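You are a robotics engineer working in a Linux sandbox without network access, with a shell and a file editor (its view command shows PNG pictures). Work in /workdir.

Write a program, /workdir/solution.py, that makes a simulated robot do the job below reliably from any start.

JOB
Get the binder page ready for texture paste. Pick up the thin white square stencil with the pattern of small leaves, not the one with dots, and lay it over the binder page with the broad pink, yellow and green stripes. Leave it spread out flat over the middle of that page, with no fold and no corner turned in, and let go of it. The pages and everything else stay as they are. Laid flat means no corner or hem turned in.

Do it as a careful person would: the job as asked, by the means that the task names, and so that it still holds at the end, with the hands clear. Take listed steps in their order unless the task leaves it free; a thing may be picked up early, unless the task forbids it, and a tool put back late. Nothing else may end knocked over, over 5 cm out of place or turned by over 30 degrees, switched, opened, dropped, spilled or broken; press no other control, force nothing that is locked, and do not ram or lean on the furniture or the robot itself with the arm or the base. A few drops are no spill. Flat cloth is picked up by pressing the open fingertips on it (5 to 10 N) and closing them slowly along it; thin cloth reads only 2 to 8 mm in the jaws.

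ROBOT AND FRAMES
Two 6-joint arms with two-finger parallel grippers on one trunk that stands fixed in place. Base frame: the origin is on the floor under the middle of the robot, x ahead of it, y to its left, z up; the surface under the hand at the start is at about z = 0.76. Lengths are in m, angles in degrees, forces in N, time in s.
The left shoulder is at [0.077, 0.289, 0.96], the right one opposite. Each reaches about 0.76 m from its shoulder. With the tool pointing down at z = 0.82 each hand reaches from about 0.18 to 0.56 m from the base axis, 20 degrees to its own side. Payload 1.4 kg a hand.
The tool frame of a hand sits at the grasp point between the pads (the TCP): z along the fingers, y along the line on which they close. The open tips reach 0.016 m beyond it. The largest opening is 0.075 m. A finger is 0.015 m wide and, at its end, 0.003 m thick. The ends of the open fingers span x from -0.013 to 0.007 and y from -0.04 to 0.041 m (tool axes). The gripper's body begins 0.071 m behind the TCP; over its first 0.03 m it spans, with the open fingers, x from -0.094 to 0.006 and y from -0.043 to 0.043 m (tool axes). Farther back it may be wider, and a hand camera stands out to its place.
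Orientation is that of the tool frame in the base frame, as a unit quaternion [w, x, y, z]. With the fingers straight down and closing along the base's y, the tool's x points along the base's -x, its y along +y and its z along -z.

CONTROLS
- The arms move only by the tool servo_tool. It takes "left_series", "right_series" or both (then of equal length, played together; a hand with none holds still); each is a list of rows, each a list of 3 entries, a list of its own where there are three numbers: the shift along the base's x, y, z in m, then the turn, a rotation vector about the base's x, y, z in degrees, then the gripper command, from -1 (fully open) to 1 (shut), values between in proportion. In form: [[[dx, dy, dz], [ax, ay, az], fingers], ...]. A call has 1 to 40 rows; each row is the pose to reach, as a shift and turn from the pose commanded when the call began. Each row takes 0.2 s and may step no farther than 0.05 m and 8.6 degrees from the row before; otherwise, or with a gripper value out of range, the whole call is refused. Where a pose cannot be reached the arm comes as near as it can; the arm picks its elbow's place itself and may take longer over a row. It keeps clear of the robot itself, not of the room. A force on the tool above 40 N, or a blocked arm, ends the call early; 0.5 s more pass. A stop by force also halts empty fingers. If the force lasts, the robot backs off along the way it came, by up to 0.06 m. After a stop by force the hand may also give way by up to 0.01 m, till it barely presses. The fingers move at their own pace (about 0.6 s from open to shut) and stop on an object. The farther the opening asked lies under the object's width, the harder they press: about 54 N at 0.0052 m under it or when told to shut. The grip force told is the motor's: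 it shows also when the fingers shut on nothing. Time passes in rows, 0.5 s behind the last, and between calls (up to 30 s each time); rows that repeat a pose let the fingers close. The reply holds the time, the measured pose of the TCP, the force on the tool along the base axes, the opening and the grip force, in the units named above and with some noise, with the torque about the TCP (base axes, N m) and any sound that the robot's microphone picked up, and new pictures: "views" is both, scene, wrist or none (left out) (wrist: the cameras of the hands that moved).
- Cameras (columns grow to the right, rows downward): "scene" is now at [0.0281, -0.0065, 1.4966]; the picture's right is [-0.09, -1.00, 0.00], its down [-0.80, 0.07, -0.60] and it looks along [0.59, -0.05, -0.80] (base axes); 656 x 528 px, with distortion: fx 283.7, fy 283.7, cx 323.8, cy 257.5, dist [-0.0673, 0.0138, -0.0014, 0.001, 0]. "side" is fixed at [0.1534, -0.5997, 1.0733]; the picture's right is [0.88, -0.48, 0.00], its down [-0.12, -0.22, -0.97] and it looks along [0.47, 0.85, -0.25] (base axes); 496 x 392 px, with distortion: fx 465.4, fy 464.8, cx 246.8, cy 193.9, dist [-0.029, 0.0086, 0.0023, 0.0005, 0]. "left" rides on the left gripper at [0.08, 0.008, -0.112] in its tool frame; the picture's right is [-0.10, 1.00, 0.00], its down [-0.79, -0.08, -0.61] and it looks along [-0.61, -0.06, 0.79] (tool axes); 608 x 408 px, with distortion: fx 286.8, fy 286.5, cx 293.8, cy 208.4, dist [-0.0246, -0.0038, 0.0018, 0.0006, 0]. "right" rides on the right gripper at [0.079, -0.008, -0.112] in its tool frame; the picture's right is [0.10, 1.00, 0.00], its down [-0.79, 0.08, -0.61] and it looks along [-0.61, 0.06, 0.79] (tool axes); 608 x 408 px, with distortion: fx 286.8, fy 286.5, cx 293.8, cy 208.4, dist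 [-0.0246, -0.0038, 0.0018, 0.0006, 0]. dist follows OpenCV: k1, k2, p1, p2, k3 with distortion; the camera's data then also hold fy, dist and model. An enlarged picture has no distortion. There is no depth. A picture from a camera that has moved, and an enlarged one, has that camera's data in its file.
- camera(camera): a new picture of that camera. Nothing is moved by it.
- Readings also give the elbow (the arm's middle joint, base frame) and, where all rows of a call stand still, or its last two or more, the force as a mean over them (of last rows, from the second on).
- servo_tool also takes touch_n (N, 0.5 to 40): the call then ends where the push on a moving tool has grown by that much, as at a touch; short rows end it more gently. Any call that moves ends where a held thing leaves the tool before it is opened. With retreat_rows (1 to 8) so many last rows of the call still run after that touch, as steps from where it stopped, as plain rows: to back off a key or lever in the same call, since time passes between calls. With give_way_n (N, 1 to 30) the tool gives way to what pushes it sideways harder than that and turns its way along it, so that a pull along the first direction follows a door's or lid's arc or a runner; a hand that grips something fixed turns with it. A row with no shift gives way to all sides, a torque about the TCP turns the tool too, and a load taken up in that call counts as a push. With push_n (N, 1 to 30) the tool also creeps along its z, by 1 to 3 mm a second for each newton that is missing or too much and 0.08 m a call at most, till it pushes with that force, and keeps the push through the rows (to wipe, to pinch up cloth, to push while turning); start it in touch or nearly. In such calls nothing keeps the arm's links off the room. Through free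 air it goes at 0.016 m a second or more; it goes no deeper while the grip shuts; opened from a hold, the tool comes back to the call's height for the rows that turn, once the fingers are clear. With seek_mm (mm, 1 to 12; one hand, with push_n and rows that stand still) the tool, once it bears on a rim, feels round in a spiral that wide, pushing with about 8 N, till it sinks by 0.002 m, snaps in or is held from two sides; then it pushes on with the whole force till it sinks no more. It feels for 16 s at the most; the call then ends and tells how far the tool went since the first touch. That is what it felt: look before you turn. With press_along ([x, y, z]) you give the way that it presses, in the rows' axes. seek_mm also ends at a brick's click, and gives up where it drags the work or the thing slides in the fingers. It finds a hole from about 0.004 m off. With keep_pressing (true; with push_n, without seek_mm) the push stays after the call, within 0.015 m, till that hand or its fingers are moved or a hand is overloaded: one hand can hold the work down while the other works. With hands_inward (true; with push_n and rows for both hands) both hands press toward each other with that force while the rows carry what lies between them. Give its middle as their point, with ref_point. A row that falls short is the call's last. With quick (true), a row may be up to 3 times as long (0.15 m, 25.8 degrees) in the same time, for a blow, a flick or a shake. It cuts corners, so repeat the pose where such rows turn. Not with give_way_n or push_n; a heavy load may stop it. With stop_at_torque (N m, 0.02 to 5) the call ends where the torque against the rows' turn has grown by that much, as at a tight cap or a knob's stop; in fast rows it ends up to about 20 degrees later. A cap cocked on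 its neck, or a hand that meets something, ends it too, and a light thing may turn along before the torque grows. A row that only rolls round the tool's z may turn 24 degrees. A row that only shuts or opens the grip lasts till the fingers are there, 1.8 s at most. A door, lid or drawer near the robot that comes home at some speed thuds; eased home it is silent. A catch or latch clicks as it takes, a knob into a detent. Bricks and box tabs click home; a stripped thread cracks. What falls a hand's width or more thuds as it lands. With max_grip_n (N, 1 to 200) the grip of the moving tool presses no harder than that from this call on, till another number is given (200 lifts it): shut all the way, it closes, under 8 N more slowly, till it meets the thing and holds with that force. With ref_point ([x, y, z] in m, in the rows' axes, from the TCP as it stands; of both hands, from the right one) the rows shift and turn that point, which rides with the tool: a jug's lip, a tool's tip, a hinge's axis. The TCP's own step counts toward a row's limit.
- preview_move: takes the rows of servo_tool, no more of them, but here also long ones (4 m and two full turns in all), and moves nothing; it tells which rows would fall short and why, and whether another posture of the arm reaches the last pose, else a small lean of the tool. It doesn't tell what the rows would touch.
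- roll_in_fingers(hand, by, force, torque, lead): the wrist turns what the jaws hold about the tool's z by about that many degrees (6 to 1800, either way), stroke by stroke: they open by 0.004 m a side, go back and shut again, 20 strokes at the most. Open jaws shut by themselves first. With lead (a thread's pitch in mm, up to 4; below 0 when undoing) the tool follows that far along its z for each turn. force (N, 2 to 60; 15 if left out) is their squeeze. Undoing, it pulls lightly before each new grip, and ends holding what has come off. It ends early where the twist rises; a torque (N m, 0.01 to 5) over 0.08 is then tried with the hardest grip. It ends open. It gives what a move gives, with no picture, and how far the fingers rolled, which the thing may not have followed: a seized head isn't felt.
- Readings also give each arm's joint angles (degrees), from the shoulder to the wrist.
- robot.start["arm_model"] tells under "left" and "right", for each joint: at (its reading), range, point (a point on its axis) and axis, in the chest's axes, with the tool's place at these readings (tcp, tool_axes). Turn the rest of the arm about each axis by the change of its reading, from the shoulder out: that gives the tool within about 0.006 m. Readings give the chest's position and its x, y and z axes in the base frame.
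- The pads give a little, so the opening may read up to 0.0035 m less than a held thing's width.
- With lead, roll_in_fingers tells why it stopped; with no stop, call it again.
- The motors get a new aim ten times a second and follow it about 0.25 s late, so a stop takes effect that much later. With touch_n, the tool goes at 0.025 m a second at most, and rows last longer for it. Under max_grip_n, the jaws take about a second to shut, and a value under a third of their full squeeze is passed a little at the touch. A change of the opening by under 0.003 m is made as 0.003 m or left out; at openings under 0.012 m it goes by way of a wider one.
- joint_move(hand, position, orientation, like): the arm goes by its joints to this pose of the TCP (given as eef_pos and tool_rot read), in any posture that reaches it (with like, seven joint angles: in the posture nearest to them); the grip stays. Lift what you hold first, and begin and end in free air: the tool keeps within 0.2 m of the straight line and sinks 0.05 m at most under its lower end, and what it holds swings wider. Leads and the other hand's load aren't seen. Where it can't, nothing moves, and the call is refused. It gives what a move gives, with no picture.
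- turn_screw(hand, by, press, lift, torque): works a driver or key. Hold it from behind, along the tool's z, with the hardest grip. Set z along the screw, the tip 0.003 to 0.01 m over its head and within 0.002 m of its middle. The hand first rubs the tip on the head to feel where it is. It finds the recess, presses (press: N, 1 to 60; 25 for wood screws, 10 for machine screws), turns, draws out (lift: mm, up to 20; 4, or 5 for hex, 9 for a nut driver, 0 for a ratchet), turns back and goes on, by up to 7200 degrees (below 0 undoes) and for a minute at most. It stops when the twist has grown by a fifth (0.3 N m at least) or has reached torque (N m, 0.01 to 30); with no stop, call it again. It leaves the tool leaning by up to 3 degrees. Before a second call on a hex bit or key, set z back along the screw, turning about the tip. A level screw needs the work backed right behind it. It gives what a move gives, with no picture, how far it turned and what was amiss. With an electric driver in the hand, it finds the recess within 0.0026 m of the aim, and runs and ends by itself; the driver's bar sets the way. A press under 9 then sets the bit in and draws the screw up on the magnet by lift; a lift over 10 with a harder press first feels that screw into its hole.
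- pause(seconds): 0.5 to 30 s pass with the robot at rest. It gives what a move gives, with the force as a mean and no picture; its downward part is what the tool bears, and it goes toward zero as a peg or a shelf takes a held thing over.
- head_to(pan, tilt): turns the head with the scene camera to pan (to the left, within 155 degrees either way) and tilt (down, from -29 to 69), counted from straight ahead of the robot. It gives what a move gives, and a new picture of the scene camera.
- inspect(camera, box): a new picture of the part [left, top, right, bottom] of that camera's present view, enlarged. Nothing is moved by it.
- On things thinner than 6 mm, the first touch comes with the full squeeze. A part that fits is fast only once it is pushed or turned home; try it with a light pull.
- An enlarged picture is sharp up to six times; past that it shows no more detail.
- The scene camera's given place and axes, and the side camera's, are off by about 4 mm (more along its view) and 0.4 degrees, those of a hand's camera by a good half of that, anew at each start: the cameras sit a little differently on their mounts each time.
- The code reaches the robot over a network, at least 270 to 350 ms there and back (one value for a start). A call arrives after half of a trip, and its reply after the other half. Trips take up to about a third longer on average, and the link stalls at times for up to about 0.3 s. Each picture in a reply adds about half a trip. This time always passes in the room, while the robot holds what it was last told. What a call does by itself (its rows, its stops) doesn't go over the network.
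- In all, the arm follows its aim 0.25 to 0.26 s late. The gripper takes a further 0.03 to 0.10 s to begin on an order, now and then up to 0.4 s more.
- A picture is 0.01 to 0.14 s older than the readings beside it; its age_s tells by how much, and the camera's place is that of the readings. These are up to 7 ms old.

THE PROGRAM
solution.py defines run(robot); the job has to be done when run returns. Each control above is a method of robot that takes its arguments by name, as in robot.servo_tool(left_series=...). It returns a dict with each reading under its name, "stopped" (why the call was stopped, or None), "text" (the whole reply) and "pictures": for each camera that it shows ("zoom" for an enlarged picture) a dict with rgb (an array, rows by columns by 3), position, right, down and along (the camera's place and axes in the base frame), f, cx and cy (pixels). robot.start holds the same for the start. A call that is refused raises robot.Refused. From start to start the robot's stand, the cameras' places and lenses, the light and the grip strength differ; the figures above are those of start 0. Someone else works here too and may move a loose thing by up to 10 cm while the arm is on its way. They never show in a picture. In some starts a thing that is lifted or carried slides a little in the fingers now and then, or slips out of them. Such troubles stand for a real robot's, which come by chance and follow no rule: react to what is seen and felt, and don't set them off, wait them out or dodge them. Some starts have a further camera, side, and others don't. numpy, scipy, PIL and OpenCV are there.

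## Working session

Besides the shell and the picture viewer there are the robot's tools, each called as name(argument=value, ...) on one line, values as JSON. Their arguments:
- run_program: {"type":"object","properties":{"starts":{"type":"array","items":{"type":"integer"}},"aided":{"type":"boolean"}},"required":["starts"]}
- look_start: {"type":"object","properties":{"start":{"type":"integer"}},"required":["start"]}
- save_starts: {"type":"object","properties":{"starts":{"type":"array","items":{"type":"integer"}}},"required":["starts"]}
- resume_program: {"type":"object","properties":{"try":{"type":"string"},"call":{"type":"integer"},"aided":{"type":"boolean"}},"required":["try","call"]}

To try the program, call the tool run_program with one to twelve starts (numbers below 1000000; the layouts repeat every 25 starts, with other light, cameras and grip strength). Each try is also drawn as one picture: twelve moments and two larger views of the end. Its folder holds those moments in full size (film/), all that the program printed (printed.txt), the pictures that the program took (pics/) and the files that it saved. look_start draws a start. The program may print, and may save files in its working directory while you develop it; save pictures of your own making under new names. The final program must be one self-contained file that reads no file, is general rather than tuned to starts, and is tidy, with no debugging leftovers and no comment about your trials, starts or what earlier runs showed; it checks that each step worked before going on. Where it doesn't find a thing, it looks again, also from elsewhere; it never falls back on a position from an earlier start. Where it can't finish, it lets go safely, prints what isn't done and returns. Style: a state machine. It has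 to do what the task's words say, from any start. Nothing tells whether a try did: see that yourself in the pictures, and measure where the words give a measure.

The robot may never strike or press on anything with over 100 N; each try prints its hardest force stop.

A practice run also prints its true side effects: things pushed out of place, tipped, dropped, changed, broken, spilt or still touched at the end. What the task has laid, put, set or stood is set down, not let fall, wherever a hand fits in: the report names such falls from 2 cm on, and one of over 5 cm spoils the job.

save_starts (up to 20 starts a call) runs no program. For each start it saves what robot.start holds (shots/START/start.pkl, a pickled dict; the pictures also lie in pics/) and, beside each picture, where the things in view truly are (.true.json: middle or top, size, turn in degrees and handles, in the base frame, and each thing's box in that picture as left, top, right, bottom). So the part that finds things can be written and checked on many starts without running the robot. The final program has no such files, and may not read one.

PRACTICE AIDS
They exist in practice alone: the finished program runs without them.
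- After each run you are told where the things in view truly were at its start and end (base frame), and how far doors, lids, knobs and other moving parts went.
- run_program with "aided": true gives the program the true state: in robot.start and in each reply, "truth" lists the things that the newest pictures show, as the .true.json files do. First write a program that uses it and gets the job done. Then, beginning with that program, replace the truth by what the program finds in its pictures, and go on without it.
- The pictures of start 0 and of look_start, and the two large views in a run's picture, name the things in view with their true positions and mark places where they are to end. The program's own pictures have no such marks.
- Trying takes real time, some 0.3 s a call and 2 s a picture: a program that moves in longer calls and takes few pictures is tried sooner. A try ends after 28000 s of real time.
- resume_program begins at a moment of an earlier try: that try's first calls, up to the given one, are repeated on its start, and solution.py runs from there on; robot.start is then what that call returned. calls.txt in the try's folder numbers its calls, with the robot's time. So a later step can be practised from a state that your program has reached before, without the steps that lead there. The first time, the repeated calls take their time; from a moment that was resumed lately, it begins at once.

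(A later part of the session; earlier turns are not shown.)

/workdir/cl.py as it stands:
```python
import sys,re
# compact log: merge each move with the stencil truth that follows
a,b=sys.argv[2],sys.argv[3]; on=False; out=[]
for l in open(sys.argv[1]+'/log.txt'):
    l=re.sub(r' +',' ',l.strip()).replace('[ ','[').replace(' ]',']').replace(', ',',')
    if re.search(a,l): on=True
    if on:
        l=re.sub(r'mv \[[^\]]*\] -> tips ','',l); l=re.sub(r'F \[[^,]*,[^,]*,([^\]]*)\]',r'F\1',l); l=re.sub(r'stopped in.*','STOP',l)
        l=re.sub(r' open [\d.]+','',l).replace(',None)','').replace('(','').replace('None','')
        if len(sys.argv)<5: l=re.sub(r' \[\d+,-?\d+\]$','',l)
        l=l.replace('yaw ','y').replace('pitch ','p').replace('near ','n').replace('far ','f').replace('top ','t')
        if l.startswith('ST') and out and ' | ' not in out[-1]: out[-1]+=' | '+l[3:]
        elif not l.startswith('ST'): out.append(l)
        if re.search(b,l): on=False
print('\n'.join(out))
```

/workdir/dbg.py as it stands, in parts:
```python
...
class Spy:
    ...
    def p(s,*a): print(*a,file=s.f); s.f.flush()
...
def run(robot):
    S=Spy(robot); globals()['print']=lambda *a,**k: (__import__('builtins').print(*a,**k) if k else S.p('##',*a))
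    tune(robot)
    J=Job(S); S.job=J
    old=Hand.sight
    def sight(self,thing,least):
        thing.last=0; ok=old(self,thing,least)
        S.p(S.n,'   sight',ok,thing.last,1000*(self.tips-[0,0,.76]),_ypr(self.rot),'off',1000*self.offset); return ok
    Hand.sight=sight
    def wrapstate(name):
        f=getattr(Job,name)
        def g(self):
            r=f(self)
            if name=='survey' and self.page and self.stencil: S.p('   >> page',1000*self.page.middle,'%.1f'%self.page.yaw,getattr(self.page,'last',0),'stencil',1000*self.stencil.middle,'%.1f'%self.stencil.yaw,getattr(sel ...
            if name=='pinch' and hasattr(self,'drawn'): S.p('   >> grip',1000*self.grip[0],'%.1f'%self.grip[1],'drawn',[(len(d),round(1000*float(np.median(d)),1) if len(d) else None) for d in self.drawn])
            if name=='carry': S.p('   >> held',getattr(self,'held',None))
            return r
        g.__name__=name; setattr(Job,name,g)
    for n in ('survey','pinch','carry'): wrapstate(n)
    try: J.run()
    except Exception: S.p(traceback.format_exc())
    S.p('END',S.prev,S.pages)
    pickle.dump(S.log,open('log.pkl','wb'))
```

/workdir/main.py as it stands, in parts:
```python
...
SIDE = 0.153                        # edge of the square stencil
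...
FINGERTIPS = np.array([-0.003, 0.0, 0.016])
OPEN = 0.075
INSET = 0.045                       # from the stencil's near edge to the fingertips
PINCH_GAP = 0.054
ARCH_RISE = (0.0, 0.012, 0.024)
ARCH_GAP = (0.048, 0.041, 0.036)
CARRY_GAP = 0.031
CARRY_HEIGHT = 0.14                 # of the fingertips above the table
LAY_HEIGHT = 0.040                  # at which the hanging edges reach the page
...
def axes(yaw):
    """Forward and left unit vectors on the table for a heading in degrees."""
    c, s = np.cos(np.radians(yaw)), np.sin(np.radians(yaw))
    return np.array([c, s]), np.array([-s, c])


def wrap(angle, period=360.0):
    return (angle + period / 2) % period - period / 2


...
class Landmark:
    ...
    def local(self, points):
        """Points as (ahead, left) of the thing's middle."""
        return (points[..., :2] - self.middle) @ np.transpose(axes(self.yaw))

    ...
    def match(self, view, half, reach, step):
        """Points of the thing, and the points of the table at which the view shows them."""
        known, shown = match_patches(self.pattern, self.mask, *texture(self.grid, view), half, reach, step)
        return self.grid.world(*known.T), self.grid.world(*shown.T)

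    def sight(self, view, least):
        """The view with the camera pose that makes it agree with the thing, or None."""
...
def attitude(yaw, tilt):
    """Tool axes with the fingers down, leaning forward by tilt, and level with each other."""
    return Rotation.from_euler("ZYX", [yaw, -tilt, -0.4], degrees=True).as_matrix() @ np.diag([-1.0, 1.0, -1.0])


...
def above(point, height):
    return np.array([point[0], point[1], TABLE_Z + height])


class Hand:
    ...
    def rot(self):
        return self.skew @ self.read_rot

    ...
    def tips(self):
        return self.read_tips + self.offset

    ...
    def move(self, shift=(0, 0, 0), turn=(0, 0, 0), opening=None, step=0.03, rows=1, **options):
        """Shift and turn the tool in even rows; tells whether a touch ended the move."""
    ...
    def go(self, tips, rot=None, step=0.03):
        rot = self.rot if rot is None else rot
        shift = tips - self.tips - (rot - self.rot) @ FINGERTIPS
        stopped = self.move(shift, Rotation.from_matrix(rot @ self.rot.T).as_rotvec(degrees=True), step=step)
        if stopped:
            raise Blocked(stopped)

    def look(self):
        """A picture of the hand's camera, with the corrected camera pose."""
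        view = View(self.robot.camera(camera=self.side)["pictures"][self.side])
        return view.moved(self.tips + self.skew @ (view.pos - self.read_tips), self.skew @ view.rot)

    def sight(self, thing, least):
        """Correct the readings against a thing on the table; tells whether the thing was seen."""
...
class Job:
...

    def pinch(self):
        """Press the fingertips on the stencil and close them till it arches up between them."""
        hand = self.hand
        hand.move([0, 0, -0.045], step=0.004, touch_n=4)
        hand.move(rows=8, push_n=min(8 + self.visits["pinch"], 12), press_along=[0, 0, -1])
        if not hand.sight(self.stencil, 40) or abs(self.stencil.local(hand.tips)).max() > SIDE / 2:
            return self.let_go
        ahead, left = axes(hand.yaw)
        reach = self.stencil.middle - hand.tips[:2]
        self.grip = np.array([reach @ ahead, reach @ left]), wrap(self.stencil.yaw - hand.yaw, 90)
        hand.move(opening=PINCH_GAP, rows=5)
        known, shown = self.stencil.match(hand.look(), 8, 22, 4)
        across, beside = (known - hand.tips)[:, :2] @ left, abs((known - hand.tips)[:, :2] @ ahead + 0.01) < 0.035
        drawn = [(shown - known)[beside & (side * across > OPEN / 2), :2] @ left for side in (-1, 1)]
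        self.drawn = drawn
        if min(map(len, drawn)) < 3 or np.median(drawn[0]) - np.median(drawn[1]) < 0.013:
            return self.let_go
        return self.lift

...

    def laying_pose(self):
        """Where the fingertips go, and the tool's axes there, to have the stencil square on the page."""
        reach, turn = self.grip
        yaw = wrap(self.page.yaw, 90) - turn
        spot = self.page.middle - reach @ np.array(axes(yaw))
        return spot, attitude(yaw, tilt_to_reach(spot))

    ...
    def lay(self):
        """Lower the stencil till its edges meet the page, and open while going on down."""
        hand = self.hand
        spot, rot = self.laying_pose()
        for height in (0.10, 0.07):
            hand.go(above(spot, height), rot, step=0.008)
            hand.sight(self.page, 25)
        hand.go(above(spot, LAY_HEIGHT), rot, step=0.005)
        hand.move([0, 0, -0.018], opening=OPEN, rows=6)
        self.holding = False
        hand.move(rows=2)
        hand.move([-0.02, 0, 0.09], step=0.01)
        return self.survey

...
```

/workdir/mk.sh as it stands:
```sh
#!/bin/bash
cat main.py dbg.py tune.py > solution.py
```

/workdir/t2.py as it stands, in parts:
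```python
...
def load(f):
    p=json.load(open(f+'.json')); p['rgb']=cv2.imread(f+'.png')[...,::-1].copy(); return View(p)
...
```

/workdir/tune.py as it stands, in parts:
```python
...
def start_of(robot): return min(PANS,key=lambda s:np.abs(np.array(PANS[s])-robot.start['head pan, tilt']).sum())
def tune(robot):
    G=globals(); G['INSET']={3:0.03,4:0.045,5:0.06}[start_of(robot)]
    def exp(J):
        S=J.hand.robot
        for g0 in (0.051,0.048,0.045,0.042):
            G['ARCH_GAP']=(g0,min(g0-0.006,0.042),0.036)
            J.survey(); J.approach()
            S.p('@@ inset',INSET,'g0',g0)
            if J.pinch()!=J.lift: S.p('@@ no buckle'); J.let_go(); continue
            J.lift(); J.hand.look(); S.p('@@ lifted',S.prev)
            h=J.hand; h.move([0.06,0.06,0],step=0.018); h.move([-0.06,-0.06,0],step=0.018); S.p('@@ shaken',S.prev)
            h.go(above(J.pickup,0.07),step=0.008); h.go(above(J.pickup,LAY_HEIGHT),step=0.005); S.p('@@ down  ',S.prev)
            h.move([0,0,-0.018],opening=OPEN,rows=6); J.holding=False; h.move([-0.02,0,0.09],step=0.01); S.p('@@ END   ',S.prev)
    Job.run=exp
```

```bash
cd /workdir && python3 - <<'E'
s=open('main.py').read()
old=s[s.index("    def pinch(self):"):s.index("    def laying_pose(self):")]
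new='''    def drawn_in(self):
        """How far the stencil's right and left sides have followed their fingers inward."""
        known, shown = self.stencil.match(self.hand.look(), 8, 22, 4)
        ahead, left = axes(self.hand.yaw)
        place = (known - self.hand.tips)[:, :2]
        beside = abs(place @ ahead) < 0.03
        moved = [(known - shown)[beside & (side * (place @ left) > OPEN / 2), :2] @ left * side for side in (-1, 1)]
        return np.array([np.median(m) if len(m) >= 3 else 0.0 for m in moved])

    def pinch(self):
        """Press the fingertips on the stencil and close them till it arches up between them."""
        hand = self.hand
        hand.move([0, 0, -0.045], step=0.004, touch_n=4)
        self.floor = hand.read_tips[2]
        for push, enough in PRESSES:
            hand.move(rows=8, push_n=push, press_along=[0, 0, -1])
            if not hand.sight(self.stencil, 40) or abs(self.stencil.local(hand.tips)).max() > SIDE / 2:
                break
            self.pickup = hand.tips
            self.grip = (np.array(axes(hand.yaw)) @ (self.stencil.middle - hand.tips[:2]),
                         wrap(self.stencil.yaw - hand.yaw, 90))
            hand.move(opening=PINCH_GAP, rows=5)
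            right, left = self.drawn_in()
            print("drawn", round(1000 * right, 1), round(1000 * left, 1))
            if right + left > enough:
                return self.lift
            # The finger that slid gets more of the load.
            roll = np.clip(100 * (left - right), -0.8, 0.8)
            hand.move(turn=[*(roll * axes(hand.yaw)[0]), 0], opening=OPEN, rows=4)
        hand.move([0, 0, 0.06], step=0.01)
        return self.survey

    def lift(self):
        """Rise, narrowing the arch just enough to keep hold: only as its sides hang down can it bend safely."""
        hand = self.hand
        self.holding = True
        hand.move([0, 0, 0.0018 * max(hand.push - 3, 0)], rows=4)
        for _ in range(30):
            rise = hand.read_tips[2] - self.floor
            gap = min(gap for height, gap in ARCH if rise >= height)
            if gap <= 0.036 and self.lean:
                hand.move(turn=-self.lean * hand.rot[:, 1], step=0.015, ref_point=(hand.rot @ FINGERTIPS).tolist())
                self.lean = 0
            hand.move([0, 0, 0.003 if rise < 0.01 else 0.005], opening=min(gap, hand.opening))
            if gap == ARCH[-1][1]:
                break
        hand.go(above(hand.tips, CARRY_HEIGHT), step=0.01)
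        return self.survey if hand.sight(self.stencil, 60) else self.carry

'''
s=s.replace(old,new)
s=s.replace('''ARCH_RISE = (0.0, 0.012, 0.024)
ARCH_GAP = (0.048, 0.041, 0.036)
CARRY_GAP = 0.031
''','''PRESSES = ((10, 0.018), (11, 0.017), (13, 0.015))
ARCH = ((-1, 0.051), (0.001, 0.048), (0.004, 0.045), (0.009, 0.042), (0.016, 0.039), (0.023, 0.036),
        (0.030, 0.033), (0.036, 0.030), (0.041, 0.027))
LEAN = 0
''').replace("-tilt, -0.4]","-tilt, 0]").replace("        self.floor = hand.read_tips[2]\n","        self.floor, self.lean = hand.read_tips[2], LEAN\n")
s=s.replace('''        hand.go(above(spot, LAY_HEIGHT), rot, step=0.005)
        hand.move([0, 0, -0.018], opening=OPEN, rows=6)
        self.holding = False
''','''        hand.go(above(spot, 0.052), rot, step=0.005)
        hand.move(opening=0.038, rows=3)
        for _ in range(3):
            if hand.height > 0.036:
                hand.move([0, 0, 0.032 - hand.height], step=0.005)
        hand.move([0, 0, -0.015], opening=OPEN, rows=6)
        self.holding = False
''')
open('main.py','w').write(s)
d=open('dbg.py').read()
d=d.replace("""if name=='pinch' and hasattr(self,'drawn'): S.p('   >> grip',1000*self.grip[0],'%.1f'%self.grip[1],'drawn',[(len(d),round(1000*float(np.median(d)),1) if len(d) else None) for d in self.drawn])""","""if name=='pinch' and self.grip: S.p('   >> grip',1000*self.grip[0],'%.1f'%self.grip[1])
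            if name in('lift','lay'): S.p('   >> after',name,S.prev)""").replace("getattr(self,'held',None))","'%.2f'%getattr(self,'held',-1),S.prev)").replace("('survey','pinch','carry')","('survey','pinch','carry','lift','lay')")
d=d.replace("    S.p('END'","    robot.head_to(pan=150,tilt=0)\n    S.p('END'")
open('dbg.py','w').write(d)
t=open('tune.py').read()
t=t[:t.index('def tune')]+'''def tune(robot):
    G=globals(); G['INSET'],G['LEAN']={4:(0.03,0),5:(0.03,15),6:(0.038,0),7:(0.038,15),8:(0.022,0),9:(0.022,15)}[start_of(robot)]
    print('inset',INSET,'lean',LEAN)
'''
open('tune.py','w').write(t)
E
cat > sm.sh <<'E'
#!/bin/bash
# summary of runs: sm.sh 012
for d in runs/$1_*; do echo "== $d"; grep '##\|>> [gah]\|Trace\|Error\|^END' $d/log.txt | grep -v '## \(judge\|approach\|pinch\|lift\|carry\|lay\|survey\)$' | sed 's/  */ /g; s/, None)//g; s/, /,/g; s/ open [0-9.]*//; s/^END.*{/END {/; s/yaw /y/; s/pitch /p/; s/near /n/; s/far /f/; s/top /t/; s/[(]//g; s/>> //' | cut -c1-140 | head -${2:-16}; done
E
chmod +x sm.sh; ./mk.sh
```

```text
(no output)
```

run_program(starts=[4,5,6,7,8,9], aided=true)

```text
start 4: the program ran to its end; ended at 354 s after 247 calls; force stops 0; side effects: none; picture: runs/012_start4/film.png
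truly, at the start (base frame, m): leaf stencil middle [0.38, -0.25, 0.76], its own corners [[0.3, -0.177, 0.76], [0.307, -0.33, 0.76], [0.46, -0.323, 0.76], [0.453, -0.17, 0.76]], 100% lying open; spot of the striped binder page top [0.602, -0.084, 0.76], turned -90.0 degrees; heart print wing cutout middle [0.45, 0.181, 0.761], its own corners [[0.435, 0.202, 0.76], [0.426, 0.17, 0.761], [0.463, 0.147, 0.765], [0.477, 0.207, 0.76]], 100% lying open; jar lid middle [0.535, 0.073, 0.809], turned -78.0 degrees; small lace butterfly middle [0.465, 0.19, 0.762], its own corners [[0.441, 0.21, 0.761], [0.441, 0.17, 0.762], [0.486, 0.161, 0.763], [0.491, 0.214, 0.761]], 100% lying open; seven-leaf sprig cutout middle [0.459, 0.208, 0.762], its own corners [[0.432, 0.226, 0.763], [0.441, 0.199, 0.762], [0.477, 0.191, 0.762], [0.486, 0.213, 0.762]], 100% lying open; texture paste jar middle [0.535, 0.073, 0.786], turned -78.0 degrees; long rose cutout middle [0.484, 0.198, 0.761], its own corners [[0.443, 0.226, 0.761], [0.471, 0.181, 0.761], [0.53, 0.176, 0.761], [0.466, 0.231, 0.761]], 100% lying open; thin-veined lace butterfly middle [0.493, 0.202, 0.762], its own corners [[0.473, 0.222, 0.763], [0.473, 0.186, 0.763], [0.513, 0.173, 0.762], [0.504, 0.235, 0.762]], 100% lying open; spotted lace butterfly middle [0.496, 0.202, 0.763], its own corners [[0.474, 0.222, 0.763], [0.474, 0.182, 0.763], [0.515, 0.164, 0.763], [0.515, 0.24, 0.763]], 100% lying open; narrow heart print cutout middle [0.502, 0.2, 0.76], its own corners [[0.478, 0.221, 0.76], [0.491, 0.173, 0.76], [0.504, 0.173, 0.76], [0.54, 0.212, 0.76]], 100% lying open; tall verse card middle [0.32, -0.45, 0.76], its own corners [[0.263, -0.432, 0.76], [0.288, -0.5, 0.76], [0.377, -0.468, 0.76], [0.352, -0.4, 0.76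]], 100% lying open; long-winged lace butterfly middle [0.514, 0.213, 0.761], its own corners [[0.491, 0.23, 0.761], [0.496, 0.19, 0.762], [0.538, 0.19, 0.761], [0.529, 0.243, 0.762]], 100% lying open; word strip middle [0.557, 0.151, 0.762], its own corners [[0.51, 0.174, 0.761], [0.601, 0.121, 0.76], [0.605, 0.128, 0.76], [0.514, 0.181, 0.761]], 100% lying open; wide rose spray cutout middle [0.577, 0.143, 0.761], its own corners [[0.554, 0.169, 0.761], [0.558, 0.125, 0.76], [0.593, 0.108, 0.762], [0.598, 0.155, 0.76]], 100% lying open; paste spatula middle [0.541, -0.422, 0.769], turned 6.0 degrees
truly, at the end (base frame, m): leaf stencil middle [0.247, -0.43, 0.761], its own corners [[0.328, -0.359, 0.766], [0.318, -0.511, 0.762], [0.166, -0.501, 0.76], [0.177, -0.348, 0.76]], 100% lying open; spot of the striped binder page top [0.602, -0.084, 0.76], turned -90.0 degrees; tall verse card middle [0.32, -0.45, 0.76], its own corners [[0.263, -0.432, 0.76], [0.288, -0.5, 0.76], [0.377, -0.468, 0.76], [0.352, -0.4, 0.76]], 100% lying open; ink blending tool middle [0.47, -0.5, 0.797], turned -90.0 degrees; coral ink pad lid middle [0.462, -0.582, 0.773], turned -97.0 degrees; coral ink pad middle [0.462, -0.582, 0.767], turned -97.0 degrees; paste spatula middle [0.541, -0.422, 0.769], turned 6.0 degrees; kraft card middle [0.5, 0.36, 0.761], its own corners [[0.452, 0.401, 0.761], [0.447, 0.326, 0.761], [0.548, 0.318, 0.761], [0.554, 0.394, 0.761]], 100% lying open; blank binder page middle [0.54, 0.505, 0.76], its own corners [[0.434, 0.577, 0.76], [0.436, 0.429, 0.76], [0.646, 0.433, 0.76], [0.644, 0.581, 0.76]], 100% lying open; teal ink pad lid middle [0.457, -0.681, 0.773], turned -85.0 degrees; teal ink pad middle [0.457, -0.681, 0.767], turned -85.0 degrees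; seven-leaf sprig cutout middle [0.459, 0.208, 0.762], its own corners [[0.432, 0.226, 0.763], [0.441, 0.199, 0.762], [0.477, 0.191, 0.762], [0.486, 0.213, 0.762]], 100% lying open; small lace butterfly middle [0.465, 0.19, 0.762], its own corners [[0.441, 0.21, 0.761], [0.441, 0.17, 0.762], [0.486, 0.161, 0.763], [0.491, 0.214, 0.761]], 100% lying open; heart print wing cutout middle [0.45, 0.181, 0.761], its own corners [[0.435, 0.202, 0.76], [0.426, 0.17, 0.761], [0.463, 0.147, 0.765], [0.477, 0.207, 0.76]], 100% lying open; long rose cutout middle [0.484, 0.198, 0.761], its own corners [[0.443, 0.226, 0.761], [0.471, 0.181, 0.761], [0.53, 0.176, 0.761], [0.466, 0.231, 0.761]], 100% lying open; thin-veined lace butterfly middle [0.493, 0.202, 0.762], its own corners [[0.473, 0.222, 0.763], [0.473, 0.186, 0.763], [0.513, 0.173, 0.762], [0.504, 0.235, 0.762]], 100% lying open

start 5: the program ran to its end; ended at 93 s after 59 calls; force stops 0; side effects: none; picture: runs/012_start5/film.png
truly, at the start (base frame, m): leaf stencil middle [0.38, -0.2, 0.76], its own corners [[0.3, -0.127, 0.76], [0.307, -0.28, 0.76], [0.46, -0.273, 0.76], [0.453, -0.12, 0.76]], 100% lying open; spot of the striped binder page top [0.602, -0.034, 0.76], turned -90.0 degrees; tall verse card middle [0.32, -0.4, 0.76], its own corners [[0.263, -0.382, 0.76], [0.288, -0.45, 0.76], [0.377, -0.418, 0.76], [0.352, -0.35, 0.76]], 100% lying open; heart print wing cutout middle [0.45, 0.231, 0.761], its own corners [[0.435, 0.252, 0.76], [0.426, 0.22, 0.761], [0.463, 0.197, 0.765], [0.477, 0.257, 0.76]], 100% lying open; jar lid middle [0.535, 0.123, 0.809], turned -78.0 degrees; small lace butterfly middle [0.465, 0.24, 0.762], its own corners [[0.441, 0.26, 0.761],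 [0.441, 0.22, 0.762], [0.486, 0.211, 0.763], [0.491, 0.264, 0.761]], 100% lying open; seven-leaf sprig cutout middle [0.459, 0.258, 0.762], its own corners [[0.432, 0.276, 0.763], [0.441, 0.249, 0.762], [0.477, 0.241, 0.762], [0.486, 0.263, 0.762]], 100% lying open; texture paste jar middle [0.535, 0.123, 0.786], turned -78.0 degrees; rainbow binder page middle [0.605, -0.179, 0.761], its own corners [[0.5, -0.106, 0.761], [0.5, -0.252, 0.761], [0.71, -0.252, 0.761], [0.71, -0.107, 0.761]], 100% lying open; long rose cutout middle [0.484, 0.248, 0.761], its own corners [[0.443, 0.276, 0.761], [0.471, 0.231, 0.761], [0.53, 0.226, 0.761], [0.466, 0.281, 0.761]], 100% lying open; striped binder page middle [0.602, -0.034, 0.761], its own corners [[0.495, 0.037, 0.761], [0.5, -0.111, 0.762], [0.709, -0.104, 0.761], [0.704, 0.044, 0.761]], 100% lying open; thin-veined lace butterfly middle [0.493, 0.252, 0.762], its own corners [[0.473, 0.272, 0.763], [0.473, 0.236, 0.763], [0.513, 0.223, 0.762], [0.504, 0.285, 0.762]], 100% lying open; spotted lace butterfly middle [0.496, 0.252, 0.763], its own corners [[0.474, 0.272, 0.763], [0.474, 0.232, 0.763], [0.515, 0.214, 0.763], [0.515, 0.29, 0.763]], 100% lying open; paste spatula middle [0.541, -0.372, 0.769], turned 6.0 degrees; narrow heart print cutout middle [0.502, 0.25, 0.76], its own corners [[0.478, 0.271, 0.76], [0.491, 0.223, 0.76], [0.504, 0.223, 0.76], [0.54, 0.262, 0.76]], 100% lying open; long-winged lace butterfly middle [0.514, 0.263, 0.761], its own corners [[0.491, 0.28, 0.761], [0.496, 0.24, 0.762], [0.538, 0.24, 0.761], [0.529, 0.293, 0.762]], 100% lying open
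truly, at the end (base frame, m): leaf stencil middle [0.609, -0.029, 0.762], its own corners [[0.531, 0.045, 0.764], [0.535, -0.107, 0.763], [0.687, -0.104, 0.762], [0.683, 0.049, 0.761]], 100% lying open; spot of the striped binder page top [0.602, -0.034, 0.76], turned -90.0 degrees; tall verse card middle [0.32, -0.4, 0.76], its own corners [[0.263, -0.382, 0.76], [0.288, -0.45, 0.76], [0.377, -0.418, 0.76], [0.352, -0.35, 0.76]], 100% lying open; ink blending tool middle [0.47, -0.45, 0.797], turned -90.0 degrees; coral ink pad lid middle [0.462, -0.532, 0.773], turned -97.0 degrees; coral ink pad middle [0.462, -0.532, 0.767], turned -97.0 degrees; kraft card middle [0.5, 0.41, 0.761], its own corners [[0.452, 0.451, 0.761], [0.447, 0.376, 0.761], [0.548, 0.368, 0.761], [0.554, 0.444, 0.761]], 100% lying open; paste spatula middle [0.541, -0.372, 0.769], turned 6.0 degrees; teal ink pad lid middle [0.457, -0.631, 0.773], turned -85.0 degrees; seven-leaf sprig cutout middle [0.459, 0.258, 0.762], its own corners [[0.432, 0.276, 0.763], [0.441, 0.249, 0.762], [0.477, 0.241, 0.762], [0.486, 0.263, 0.762]], 100% lying open; teal ink pad middle [0.457, -0.631, 0.767], turned -85.0 degrees; heart print wing cutout middle [0.45, 0.231, 0.761], its own corners [[0.435, 0.252, 0.76], [0.426, 0.22, 0.761], [0.463, 0.197, 0.765], [0.477, 0.257, 0.76]], 100% lying open; long rose cutout middle [0.484, 0.248, 0.761], its own corners [[0.443, 0.276, 0.761], [0.471, 0.231, 0.761], [0.53, 0.226, 0.761], [0.466, 0.281, 0.761]], 100% lying open; blank binder page middle [0.54, 0.555, 0.76], its own corners [[0.434, 0.627, 0.76], [0.436, 0.479, 0.76], [0.646, 0.483, 0.76], [0.644, 0.631, 0.76]], 100% lying open; amen stamp middle [0.538, -0.612, 0.771], turned -99.0 degrees; heart stamp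 middle [0.588, -0.572, 0.771], turned -76.0 degrees

start 6: the program ran to its end; ended at 983 s after 709 calls; force stops 0; side effects: none; picture: runs/012_start6/film.png
truly, at the start (base frame, m): leaf stencil middle [0.38, -0.15, 0.76], its own corners [[0.3, -0.077, 0.76], [0.307, -0.23, 0.76], [0.46, -0.223, 0.76], [0.453, -0.07, 0.76]], 100% lying open; spot of the striped binder page top [0.602, 0.016, 0.76], turned -90.0 degrees; jar lid middle [0.535, 0.173, 0.809], turned -78.0 degrees; texture paste jar middle [0.535, 0.173, 0.786], turned -78.0 degrees; heart print wing cutout middle [0.45, 0.281, 0.761], its own corners [[0.435, 0.302, 0.76], [0.426, 0.27, 0.761], [0.463, 0.247, 0.765], [0.477, 0.307, 0.76]], 100% lying open; tall verse card middle [0.32, -0.35, 0.76], its own corners [[0.263, -0.332, 0.76], [0.288, -0.4, 0.76], [0.377, -0.368, 0.76], [0.352, -0.3, 0.76]], 100% lying open; small lace butterfly middle [0.465, 0.29, 0.762], its own corners [[0.441, 0.31, 0.761], [0.441, 0.27, 0.762], [0.486, 0.261, 0.763], [0.491, 0.314, 0.761]], 100% lying open; seven-leaf sprig cutout middle [0.459, 0.308, 0.762], its own corners [[0.432, 0.326, 0.763], [0.441, 0.299, 0.762], [0.477, 0.291, 0.762], [0.486, 0.313, 0.762]], 100% lying open; long rose cutout middle [0.484, 0.298, 0.761], its own corners [[0.443, 0.326, 0.761], [0.471, 0.281, 0.761], [0.53, 0.276, 0.761], [0.466, 0.331, 0.761]], 100% lying open; thin-veined lace butterfly middle [0.493, 0.302, 0.762], its own corners [[0.473, 0.322, 0.763], [0.473, 0.286, 0.763], [0.513, 0.273, 0.762], [0.504, 0.335, 0.762]], 100% lying open; spotted lace butterfly middle [0.496, 0.302, 0.763], its own corners [[0.474, 0.322, 0.763], [0.474, 0.282, 0.763], [0.515, 0.264, 0.763], [0.515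, 0.34, 0.763]], 100% lying open; narrow heart print cutout middle [0.502, 0.3, 0.76], its own corners [[0.478, 0.321, 0.76], [0.491, 0.273, 0.76], [0.504, 0.273, 0.76], [0.54, 0.312, 0.76]], 100% lying open; word strip middle [0.557, 0.251, 0.762], its own corners [[0.51, 0.274, 0.761], [0.601, 0.221, 0.76], [0.605, 0.228, 0.76], [0.514, 0.281, 0.761]], 100% lying open; long-winged lace butterfly middle [0.514, 0.313, 0.761], its own corners [[0.491, 0.33, 0.761], [0.496, 0.29, 0.762], [0.538, 0.29, 0.761], [0.529, 0.343, 0.762]], 100% lying open; paste spatula middle [0.541, -0.322, 0.769], turned 6.0 degrees; rainbow binder page middle [0.605, -0.129, 0.761], its own corners [[0.5, -0.056, 0.761], [0.5, -0.202, 0.761], [0.71, -0.202, 0.761], [0.71, -0.057, 0.761]], 100% lying open
truly, at the end (base frame, m): leaf stencil middle [0.314, -0.454, 0.762], its own corners [[0.234, -0.383, 0.765], [0.243, -0.535, 0.767], [0.394, -0.526, 0.76], [0.386, -0.374, 0.76]], 100% lying open; spot of the striped binder page top [0.602, 0.016, 0.76], turned -90.0 degrees; tall verse card middle [0.32, -0.35, 0.76], its own corners [[0.263, -0.332, 0.76], [0.289, -0.4, 0.76], [0.376, -0.367, 0.76], [0.351, -0.299, 0.76]], 100% lying open; ink blending tool middle [0.47, -0.4, 0.797], turned -90.0 degrees; coral ink pad lid middle [0.462, -0.482, 0.773], turned -97.0 degrees; coral ink pad middle [0.462, -0.482, 0.767], turned -97.0 degrees; teal ink pad lid middle [0.457, -0.581, 0.773], turned -85.0 degrees; kraft card middle [0.5, 0.46, 0.761], its own corners [[0.452, 0.501, 0.761], [0.447, 0.426, 0.761], [0.548, 0.418, 0.761], [0.554, 0.494, 0.761]], 100% lying open; teal ink pad middle [0.457, -0.581, 0.767], turned -85.0 degrees; seven-leaf sprig cutout middle [0.459, 0.308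, 0.762], its own corners [[0.432, 0.326, 0.763], [0.441, 0.299, 0.762], [0.477, 0.291, 0.762], [0.486, 0.313, 0.762]], 100% lying open; heart print wing cutout middle [0.45, 0.281, 0.761], its own corners [[0.435, 0.302, 0.76], [0.426, 0.27, 0.761], [0.463, 0.247, 0.765], [0.477, 0.307, 0.76]], 100% lying open; small lace butterfly middle [0.465, 0.29, 0.762], its own corners [[0.441, 0.31, 0.761], [0.441, 0.27, 0.762], [0.486, 0.261, 0.763], [0.491, 0.314, 0.761]], 100% lying open; long rose cutout middle [0.484, 0.298, 0.761], its own corners [[0.443, 0.326, 0.761], [0.471, 0.281, 0.761], [0.53, 0.276, 0.761], [0.466, 0.331, 0.761]], 100% lying open; thin-veined lace butterfly middle [0.493, 0.302, 0.762], its own corners [[0.473, 0.322, 0.763], [0.473, 0.286, 0.763], [0.513, 0.273, 0.762], [0.504, 0.335, 0.762]], 100% lying open; spotted lace butterfly middle [0.496, 0.302, 0.763], its own corners [[0.474, 0.322, 0.763], [0.474, 0.282, 0.763], [0.515, 0.264, 0.763], [0.515, 0.34, 0.763]], 100% lying open; paste spatula middle [0.541, -0.322, 0.769], turned 6.0 degrees

start 7: the program ran to its end; ended at 92 s after 64 calls; force stops 0; side effects: none; picture: runs/012_start7/film.png
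truly, at the start (base frame, m): leaf stencil middle [0.38, -0.25, 0.76], its own corners [[0.3, -0.177, 0.76], [0.307, -0.33, 0.76], [0.46, -0.323, 0.76], [0.453, -0.17, 0.76]], 100% lying open; spot of the striped binder page top [0.602, -0.084, 0.76], turned -90.0 degrees; tall verse card middle [0.32, -0.45, 0.76], its own corners [[0.263, -0.432, 0.76], [0.288, -0.5, 0.76], [0.377, -0.468, 0.76], [0.352, -0.4, 0.76]], 100% lying open; heart print wing cutout middle [0.45, 0.181, 0.761], its own corners [[0.435, 0.202, 0.76], [0.426, 0.17, 0.761], [0.463, 0.147, 0.765], [0.477, 0.207, 0.76]], 100% lying open; jar lid middle [0.535, 0.073, 0.809], turned -78.0 degrees; small lace butterfly middle [0.465, 0.19, 0.762], its own corners [[0.441, 0.21, 0.761], [0.441, 0.17, 0.762], [0.486, 0.161, 0.763], [0.491, 0.214, 0.761]], 100% lying open; seven-leaf sprig cutout middle [0.459, 0.208, 0.762], its own corners [[0.432, 0.226, 0.763], [0.441, 0.199, 0.762], [0.477, 0.191, 0.762], [0.486, 0.213, 0.762]], 100% lying open; texture paste jar middle [0.535, 0.073, 0.786], turned -78.0 degrees; long rose cutout middle [0.484, 0.198, 0.761], its own corners [[0.443, 0.226, 0.761], [0.471, 0.181, 0.761], [0.53, 0.176, 0.761], [0.466, 0.231, 0.761]], 100% lying open; thin-veined lace butterfly middle [0.493, 0.202, 0.762], its own corners [[0.473, 0.222, 0.763], [0.473, 0.186, 0.763], [0.513, 0.173, 0.762], [0.504, 0.235, 0.762]], 100% lying open; spotted lace butterfly middle [0.496, 0.202, 0.763], its own corners [[0.474, 0.222, 0.763], [0.474, 0.182, 0.763], [0.515, 0.164, 0.763], [0.515, 0.24, 0.763]], 100% lying open; narrow heart print cutout middle [0.502, 0.2, 0.76], its own corners [[0.478, 0.221, 0.76], [0.491, 0.173, 0.76], [0.504, 0.173, 0.76], [0.54, 0.212, 0.76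]], 100% lying open; paste spatula middle [0.541, -0.422, 0.769], turned 6.0 degrees; ink blending tool middle [0.47, -0.5, 0.797], turned -90.0 degrees; rainbow binder page middle [0.605, -0.229, 0.761], its own corners [[0.5, -0.156, 0.761], [0.5, -0.302, 0.761], [0.71, -0.302, 0.761], [0.71, -0.157, 0.761]], 100% lying open; long-winged lace butterfly middle [0.514, 0.213, 0.761], its own corners [[0.491, 0.23, 0.761], [0.496, 0.19, 0.762], [0.538, 0.19, 0.761], [0.529, 0.243, 0.762]], 100% lying open
truly, at the end (base frame, m): leaf stencil middle [0.606, -0.086, 0.762], its own corners [[0.524, -0.016, 0.768], [0.536, -0.168, 0.766], [0.688, -0.155, 0.762], [0.676, -0.003, 0.761]], 100% lying open; spot of the striped binder page top [0.602, -0.084, 0.76], turned -90.0 degrees; tall verse card middle [0.32, -0.45, 0.76], its own corners [[0.263, -0.432, 0.76], [0.288, -0.5, 0.76], [0.377, -0.468, 0.76], [0.352, -0.4, 0.76]], 100% lying open; ink blending tool middle [0.47, -0.5, 0.797], turned -90.0 degrees; coral ink pad lid middle [0.462, -0.582, 0.773], turned -97.0 degrees; coral ink pad middle [0.462, -0.582, 0.767], turned -97.0 degrees; paste spatula middle [0.541, -0.422, 0.769], turned 6.0 degrees; kraft card middle [0.5, 0.36, 0.761], its own corners [[0.452, 0.401, 0.761], [0.447, 0.326, 0.761], [0.548, 0.318, 0.761], [0.554, 0.394, 0.761]], 100% lying open; blank binder page middle [0.54, 0.505, 0.76], its own corners [[0.434, 0.577, 0.76], [0.436, 0.429, 0.76], [0.646, 0.433, 0.76], [0.644, 0.581, 0.76]], 100% lying open; teal ink pad lid middle [0.457, -0.681, 0.773], turned -85.0 degrees; seven-leaf sprig cutout middle [0.459, 0.208, 0.762], its own corners [[0.432, 0.226, 0.763], [0.441, 0.199, 0.762], [0.477, 0.191, 0.762], [0.486, 0.213, 0.762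]], 100% lying open; teal ink pad middle [0.457, -0.681, 0.767], turned -85.0 degrees; small lace butterfly middle [0.465, 0.19, 0.762], its own corners [[0.441, 0.21, 0.761], [0.441, 0.17, 0.762], [0.486, 0.161, 0.763], [0.491, 0.214, 0.761]], 100% lying open; heart print wing cutout middle [0.45, 0.181, 0.761], its own corners [[0.435, 0.202, 0.76], [0.426, 0.17, 0.761], [0.463, 0.147, 0.765], [0.477, 0.207, 0.76]], 100% lying open; long rose cutout middle [0.484, 0.198, 0.761], its own corners [[0.443, 0.226, 0.761], [0.471, 0.181, 0.761], [0.53, 0.176, 0.761], [0.466, 0.231, 0.761]], 100% lying open; amen stamp middle [0.538, -0.662, 0.771], turned -99.0 degrees

start 8: the program ran to its end; ended at 236 s after 151 calls; force stops 0; side effects: none; picture: runs/012_start8/film.png
truly, at the start (base frame, m): leaf stencil middle [0.38, -0.2, 0.76], its own corners [[0.3, -0.127, 0.76], [0.307, -0.28, 0.76], [0.46, -0.273, 0.76], [0.453, -0.12, 0.76]], 100% lying open; spot of the striped binder page top [0.602, -0.034, 0.76], turned -90.0 degrees; tall verse card middle [0.32, -0.4, 0.76], its own corners [[0.263, -0.382, 0.76], [0.288, -0.45, 0.76], [0.377, -0.418, 0.76], [0.352, -0.35, 0.76]], 100% lying open; paste spatula middle [0.542, -0.372, 0.769], turned 6.0 degrees; ink blending tool middle [0.47, -0.45, 0.797], turned -90.0 degrees; rainbow binder page middle [0.605, -0.179, 0.761], its own corners [[0.5, -0.106, 0.761], [0.5, -0.252, 0.761], [0.71, -0.252, 0.761], [0.71, -0.106, 0.761]], 100% lying open; jar lid middle [0.535, 0.123, 0.809], turned -78.0 degrees; heart print wing cutout middle [0.45, 0.231, 0.761], its own corners [[0.435, 0.252, 0.76], [0.426, 0.22, 0.761], [0.463, 0.197, 0.765], [0.477, 0.257, 0.76]], 100% lying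 open; texture paste jar middle [0.535, 0.123, 0.786], turned -78.0 degrees; small lace butterfly middle [0.465, 0.24, 0.762], its own corners [[0.441, 0.26, 0.761], [0.441, 0.22, 0.762], [0.486, 0.211, 0.763], [0.491, 0.265, 0.761]], 100% lying open; seven-leaf sprig cutout middle [0.459, 0.258, 0.762], its own corners [[0.432, 0.276, 0.763], [0.441, 0.25, 0.762], [0.477, 0.241, 0.762], [0.486, 0.263, 0.762]], 100% lying open; striped binder page middle [0.602, -0.034, 0.761], its own corners [[0.495, 0.037, 0.761], [0.5, -0.111, 0.762], [0.709, -0.104, 0.761], [0.704, 0.044, 0.761]], 100% lying open; long rose cutout middle [0.484, 0.248, 0.761], its own corners [[0.443, 0.276, 0.761], [0.471, 0.231, 0.761], [0.53, 0.226, 0.761], [0.466, 0.281, 0.761]], 100% lying open; thin-veined lace butterfly middle [0.493, 0.252, 0.762], its own corners [[0.472, 0.272, 0.763], [0.472, 0.237, 0.763], [0.513, 0.223, 0.762], [0.504, 0.285, 0.762]], 100% lying open; spotted lace butterfly middle [0.496, 0.252, 0.763], its own corners [[0.474, 0.272, 0.763], [0.474, 0.232, 0.763], [0.515, 0.214, 0.763], [0.515, 0.29, 0.763]], 100% lying open; narrow heart print cutout middle [0.502, 0.251, 0.76], its own corners [[0.477, 0.271, 0.76], [0.491, 0.223, 0.76], [0.504, 0.223, 0.76], [0.54, 0.262, 0.76]], 100% lying open
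truly, at the end (base frame, m): leaf stencil middle [0.237, -0.42, 0.761], its own corners [[0.161, -0.344, 0.762], [0.16, -0.496, 0.763], [0.313, -0.497, 0.76], [0.313, -0.344, 0.761]], 100% lying open; spot of the striped binder page top [0.602, -0.034, 0.76], turned -90.0 degrees; tall verse card middle [0.361, -0.397, 0.76], its own corners [[0.309, -0.367, 0.76], [0.319, -0.439, 0.76], [0.412, -0.427, 0.76], [0.402, -0.354, 0.76]], 100% lying open; ink blending tool middle [0.47, -0.45, 0.797], turned -90.0 degrees; coral ink pad lid middle [0.462, -0.532, 0.773], turned -97.0 degrees; coral ink pad middle [0.462, -0.532, 0.767], turned -97.0 degrees; kraft card middle [0.5, 0.41, 0.761], its own corners [[0.452, 0.451, 0.761], [0.446, 0.376, 0.761], [0.548, 0.369, 0.761], [0.554, 0.444, 0.761]], 100% lying open; paste spatula middle [0.542, -0.372, 0.769], turned 6.0 degrees; teal ink pad lid middle [0.457, -0.631, 0.773], turned -85.0 degrees; seven-leaf sprig cutout middle [0.459, 0.258, 0.762], its own corners [[0.432, 0.276, 0.763], [0.441, 0.25, 0.762], [0.477, 0.241, 0.762], [0.486, 0.263, 0.762]], 100% lying open; teal ink pad middle [0.457, -0.631, 0.767], turned -85.0 degrees; heart print wing cutout middle [0.45, 0.231, 0.761], its own corners [[0.435, 0.252, 0.76], [0.426, 0.22, 0.761], [0.463, 0.197, 0.765], [0.477, 0.257, 0.76]], 100% lying open; small lace butterfly middle [0.465, 0.24, 0.762], its own corners [[0.441, 0.26, 0.761], [0.441, 0.22, 0.762], [0.486, 0.211, 0.763], [0.491, 0.265, 0.761]], 100% lying open; long rose cutout middle [0.484, 0.248, 0.761], its own corners [[0.443, 0.276, 0.761], [0.471, 0.231, 0.761], [0.53, 0.226, 0.761], [0.466, 0.281, 0.761]], 100% lying open; thin-veined lace butterfly middle [0.493, 0.252, 0.762], its own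 corners [[0.472, 0.272, 0.763], [0.472, 0.237, 0.763], [0.513, 0.223, 0.762], [0.504, 0.285, 0.762]], 100% lying open; spotted lace butterfly middle [0.496, 0.252, 0.763], its own corners [[0.474, 0.272, 0.763], [0.474, 0.232, 0.763], [0.515, 0.214, 0.763], [0.515, 0.29, 0.763]], 100% lying open

start 9: the program ran to its end; ended at 99 s after 59 calls; force stops 0; side effects: none; picture: runs/012_start9/film.png
truly, at the start (base frame, m): leaf stencil middle [0.38, -0.25, 0.76], its own corners [[0.3, -0.177, 0.76], [0.307, -0.33, 0.76], [0.46, -0.323, 0.76], [0.453, -0.17, 0.76]], 100% lying open; spot of the striped binder page top [0.602, -0.084, 0.76], turned -90.0 degrees; tall verse card middle [0.32, -0.45, 0.76], its own corners [[0.263, -0.432, 0.76], [0.288, -0.5, 0.76], [0.377, -0.468, 0.76], [0.352, -0.4, 0.76]], 100% lying open; heart print wing cutout middle [0.45, 0.181, 0.761], its own corners [[0.435, 0.202, 0.76], [0.426, 0.17, 0.761], [0.463, 0.147, 0.765], [0.477, 0.207, 0.76]], 100% lying open; jar lid middle [0.535, 0.073, 0.809], turned -78.0 degrees; small lace butterfly middle [0.465, 0.19, 0.762], its own corners [[0.441, 0.21, 0.761], [0.441, 0.17, 0.762], [0.486, 0.161, 0.763], [0.491, 0.214, 0.761]], 100% lying open; seven-leaf sprig cutout middle [0.459, 0.208, 0.762], its own corners [[0.432, 0.226, 0.763], [0.441, 0.199, 0.762], [0.477, 0.191, 0.762], [0.486, 0.213, 0.762]], 100% lying open; paste spatula middle [0.541, -0.422, 0.769], turned 6.0 degrees; rainbow binder page middle [0.605, -0.229, 0.761], its own corners [[0.5, -0.156, 0.761], [0.5, -0.302, 0.761], [0.71, -0.302, 0.761], [0.71, -0.157, 0.761]], 100% lying open; long rose cutout middle [0.484, 0.198, 0.761], its own corners [[0.443, 0.226, 0.761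], [0.471, 0.181, 0.761], [0.53, 0.176, 0.761], [0.466, 0.231, 0.761]], 100% lying open; ink blending tool middle [0.47, -0.5, 0.797], turned -90.0 degrees; texture paste jar middle [0.535, 0.073, 0.786], turned -78.0 degrees; thin-veined lace butterfly middle [0.493, 0.202, 0.762], its own corners [[0.473, 0.222, 0.763], [0.473, 0.186, 0.763], [0.513, 0.173, 0.762], [0.504, 0.235, 0.762]], 100% lying open; spotted lace butterfly middle [0.496, 0.202, 0.763], its own corners [[0.474, 0.222, 0.763], [0.474, 0.182, 0.763], [0.515, 0.164, 0.763], [0.515, 0.24, 0.763]], 100% lying open; narrow heart print cutout middle [0.502, 0.2, 0.76], its own corners [[0.478, 0.221, 0.76], [0.491, 0.173, 0.76], [0.504, 0.173, 0.76], [0.54, 0.212, 0.76]], 100% lying open; striped binder page middle [0.602, -0.084, 0.761], its own corners [[0.495, -0.013, 0.761], [0.5, -0.161, 0.762], [0.709, -0.154, 0.761], [0.704, -0.006, 0.761]], 100% lying open
truly, at the end (base frame, m): leaf stencil middle [0.613, -0.084, 0.761], its own corners [[0.536, -0.008, 0.763], [0.537, -0.16, 0.764], [0.689, -0.159, 0.762], [0.688, -0.007, 0.761]], 100% lying open; spot of the striped binder page top [0.602, -0.084, 0.76], turned -90.0 degrees; tall verse card middle [0.32, -0.45, 0.76], its own corners [[0.263, -0.432, 0.76], [0.288, -0.5, 0.76], [0.377, -0.468, 0.76], [0.352, -0.4, 0.76]], 100% lying open; ink blending tool middle [0.47, -0.5, 0.797], turned -90.0 degrees; coral ink pad lid middle [0.462, -0.582, 0.773], turned -97.0 degrees; coral ink pad middle [0.462, -0.582, 0.767], turned -97.0 degrees; paste spatula middle [0.541, -0.422, 0.769], turned 6.0 degrees; kraft card middle [0.5, 0.36, 0.761], its own corners [[0.452, 0.401, 0.761], [0.447, 0.326, 0.761], [0.548, 0.318, 0.761], [0.554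, 0.394, 0.761]], 100% lying open; blank binder page middle [0.54, 0.505, 0.76], its own corners [[0.434, 0.577, 0.76], [0.436, 0.429, 0.76], [0.646, 0.433, 0.76], [0.644, 0.581, 0.76]], 100% lying open; teal ink pad lid middle [0.457, -0.681, 0.773], turned -85.0 degrees; seven-leaf sprig cutout middle [0.459, 0.208, 0.762], its own corners [[0.432, 0.226, 0.763], [0.441, 0.199, 0.762], [0.477, 0.191, 0.762], [0.486, 0.213, 0.762]], 100% lying open; teal ink pad middle [0.457, -0.681, 0.767], turned -85.0 degrees; small lace butterfly middle [0.465, 0.19, 0.762], its own corners [[0.441, 0.21, 0.761], [0.441, 0.17, 0.762], [0.486, 0.161, 0.763], [0.491, 0.214, 0.761]], 100% lying open; heart print wing cutout middle [0.45, 0.181, 0.761], its own corners [[0.435, 0.202, 0.76], [0.426, 0.17, 0.761], [0.463, 0.147, 0.765], [0.477, 0.207, 0.76]], 100% lying open; long rose cutout middle [0.484, 0.198, 0.761], its own corners [[0.443, 0.226, 0.761], [0.471, 0.181, 0.761], [0.53, 0.176, 0.761], [0.466, 0.231, 0.761]], 100% lying open; spotted lace butterfly middle [0.496, 0.202, 0.763], its own corners [[0.474, 0.222, 0.763], [0.474, 0.182, 0.763], [0.515, 0.164, 0.763], [0.515, 0.24, 0.763]], 100% lying open
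```

```bash
cd /workdir && ./sm.sh 012
```

```text
== runs/012_start4
## inset 0.03 lean 0
## drawn 5.8 10.6
## drawn 9.5 10.1
 grip [45.6 2.3] 0.6
 after lift ST [372,-248,126] y3 p-4 n35 f111 cz [98,99,89,89] t168 [602,-84]
 held 0.18 ST [600,-75,155] y2 p19 n35 f111 cz [99,100,148,147] t194 [602,-84]
 grip [45.6 2.3] 0.6
 grip [45.6 2.3] 0.6
 grip [45.6 2.3] 0.6
 grip [45.6 2.3] 0.6
 grip [45.6 2.3] 0.6
 grip [45.6 2.3] 0.6
 grip [45.6 2.3] 0.6
 grip [45.6 2.3] 0.6
 grip [45.6 2.3] 0.6
 grip [45.6 2.3] 0.6
== runs/012_start5
## inset 0.03 lean 15
## drawn 8.2 11.2
 grip [47.4 -0.8] -0.1
 after lift ST [355,-203,105] y4 p-45 n24 f107 cz [136,135,30,34] t184 [602,-34]
 held 0.31 ST [580,-35,106] y4 p-37 n23 f106 cz [125,124,35,40] t180 [602,-34]
 after lay ST [609,-29,2] y1 p-1 n152 f153 cz [4,3,2,1] t8 [601,-37]
## done: the stencil lies 13 mm from the page's middle,flat within 3 mm
END {'bla': [540,555],'rai': [605,-179],'str': [601,-37]}
== runs/012_start6
## inset 0.038 lean 0
## drawn 9.4 10.8
 grip [39.4 -0.8] 0.2
 after lift ST [374,-152,124] y3 p-2 n43 f108 cz [99,91,86,94] t162 [602,16]
 held 0.61 ST [601,24,148] y4 p37 n43 f109 cz [80,74,163,167] t207 [602,16]
 after lay ST [615,23,2] y1 p-2 n152 f153 cz [8,4,2,1] t9 [598,4]
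## drawn 12.4 -12.1
## drawn 10.0 -8.7
## drawn 11.3 -0.8
 grip [34.5 -3.8] 0.2
## drawn 10.0 -9.3
## drawn 10.7 -10.9
## drawn 10.8 3.9
 grip [34.9 3. ] 2.1
## drawn 9.3 -9.7
## drawn -1.0 0.9
== runs/012_start7
## inset 0.038 lean 15
## drawn 5.9 3.6
## drawn 8.7 11.5
 grip [40.6 -1.9] -1.8
 after lift ST [374,-248,119] y3 p-1 n39 f112 cz [92,86,79,94] t158 [602,-84]
 held 0.30 ST [599,-84,124] y1 p7 n39 f112 cz [86,79,95,108] t154 [602,-84]
 after lay ST [606,-86,2] y5 p-2 n152 f152 cz [8,6,2,1] t10 [602,-84]
## done: the stencil lies 6 mm from the page's middle,flat within 4 mm
END {'bla': [540,505],'rai': [605,-230],'str': [602,-84]}
== runs/012_start8
## inset 0.022 lean 0
## drawn 8.0 10.8
 grip [54.3 -0.6] -0.1
 after lift ST [356,-200,96] y5 p-43 n35 f119 cz [129,121,21,29] t173 [602,-34]
 held 0.15 ST [594,-33,108] y3 p-23 n34 f119 cz [113,103,48,55] t171 [602,-34]
## not done: the stencil lies 272 mm from the middle of the page
END {'rai': [605,-179],'str': [602,-34],'bla': [540,555]}
== runs/012_start9
## inset 0.022 lean 15
## drawn 9.7 10.2
 grip [55.1 0.5] -0.1
 after lift ST [354,-250,100] y5 p-40 n31 f118 cz [129,121,27,35] t176 [602,-84]
 held 0.37 ST [580,-78,103] y5 p-38 n31 f119 cz [128,119,29,40] t177 [602,-84]
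 after lay ST [613,-84,1] y0 p-1 n152 f152 cz [3,4,2,1] t5 [602,-84]
## done: the stencil lies 13 mm from the page's middle,flat within 3 mm
END {'bla': [540,505],'rai': [605,-229],'str': [602,-84]}
```

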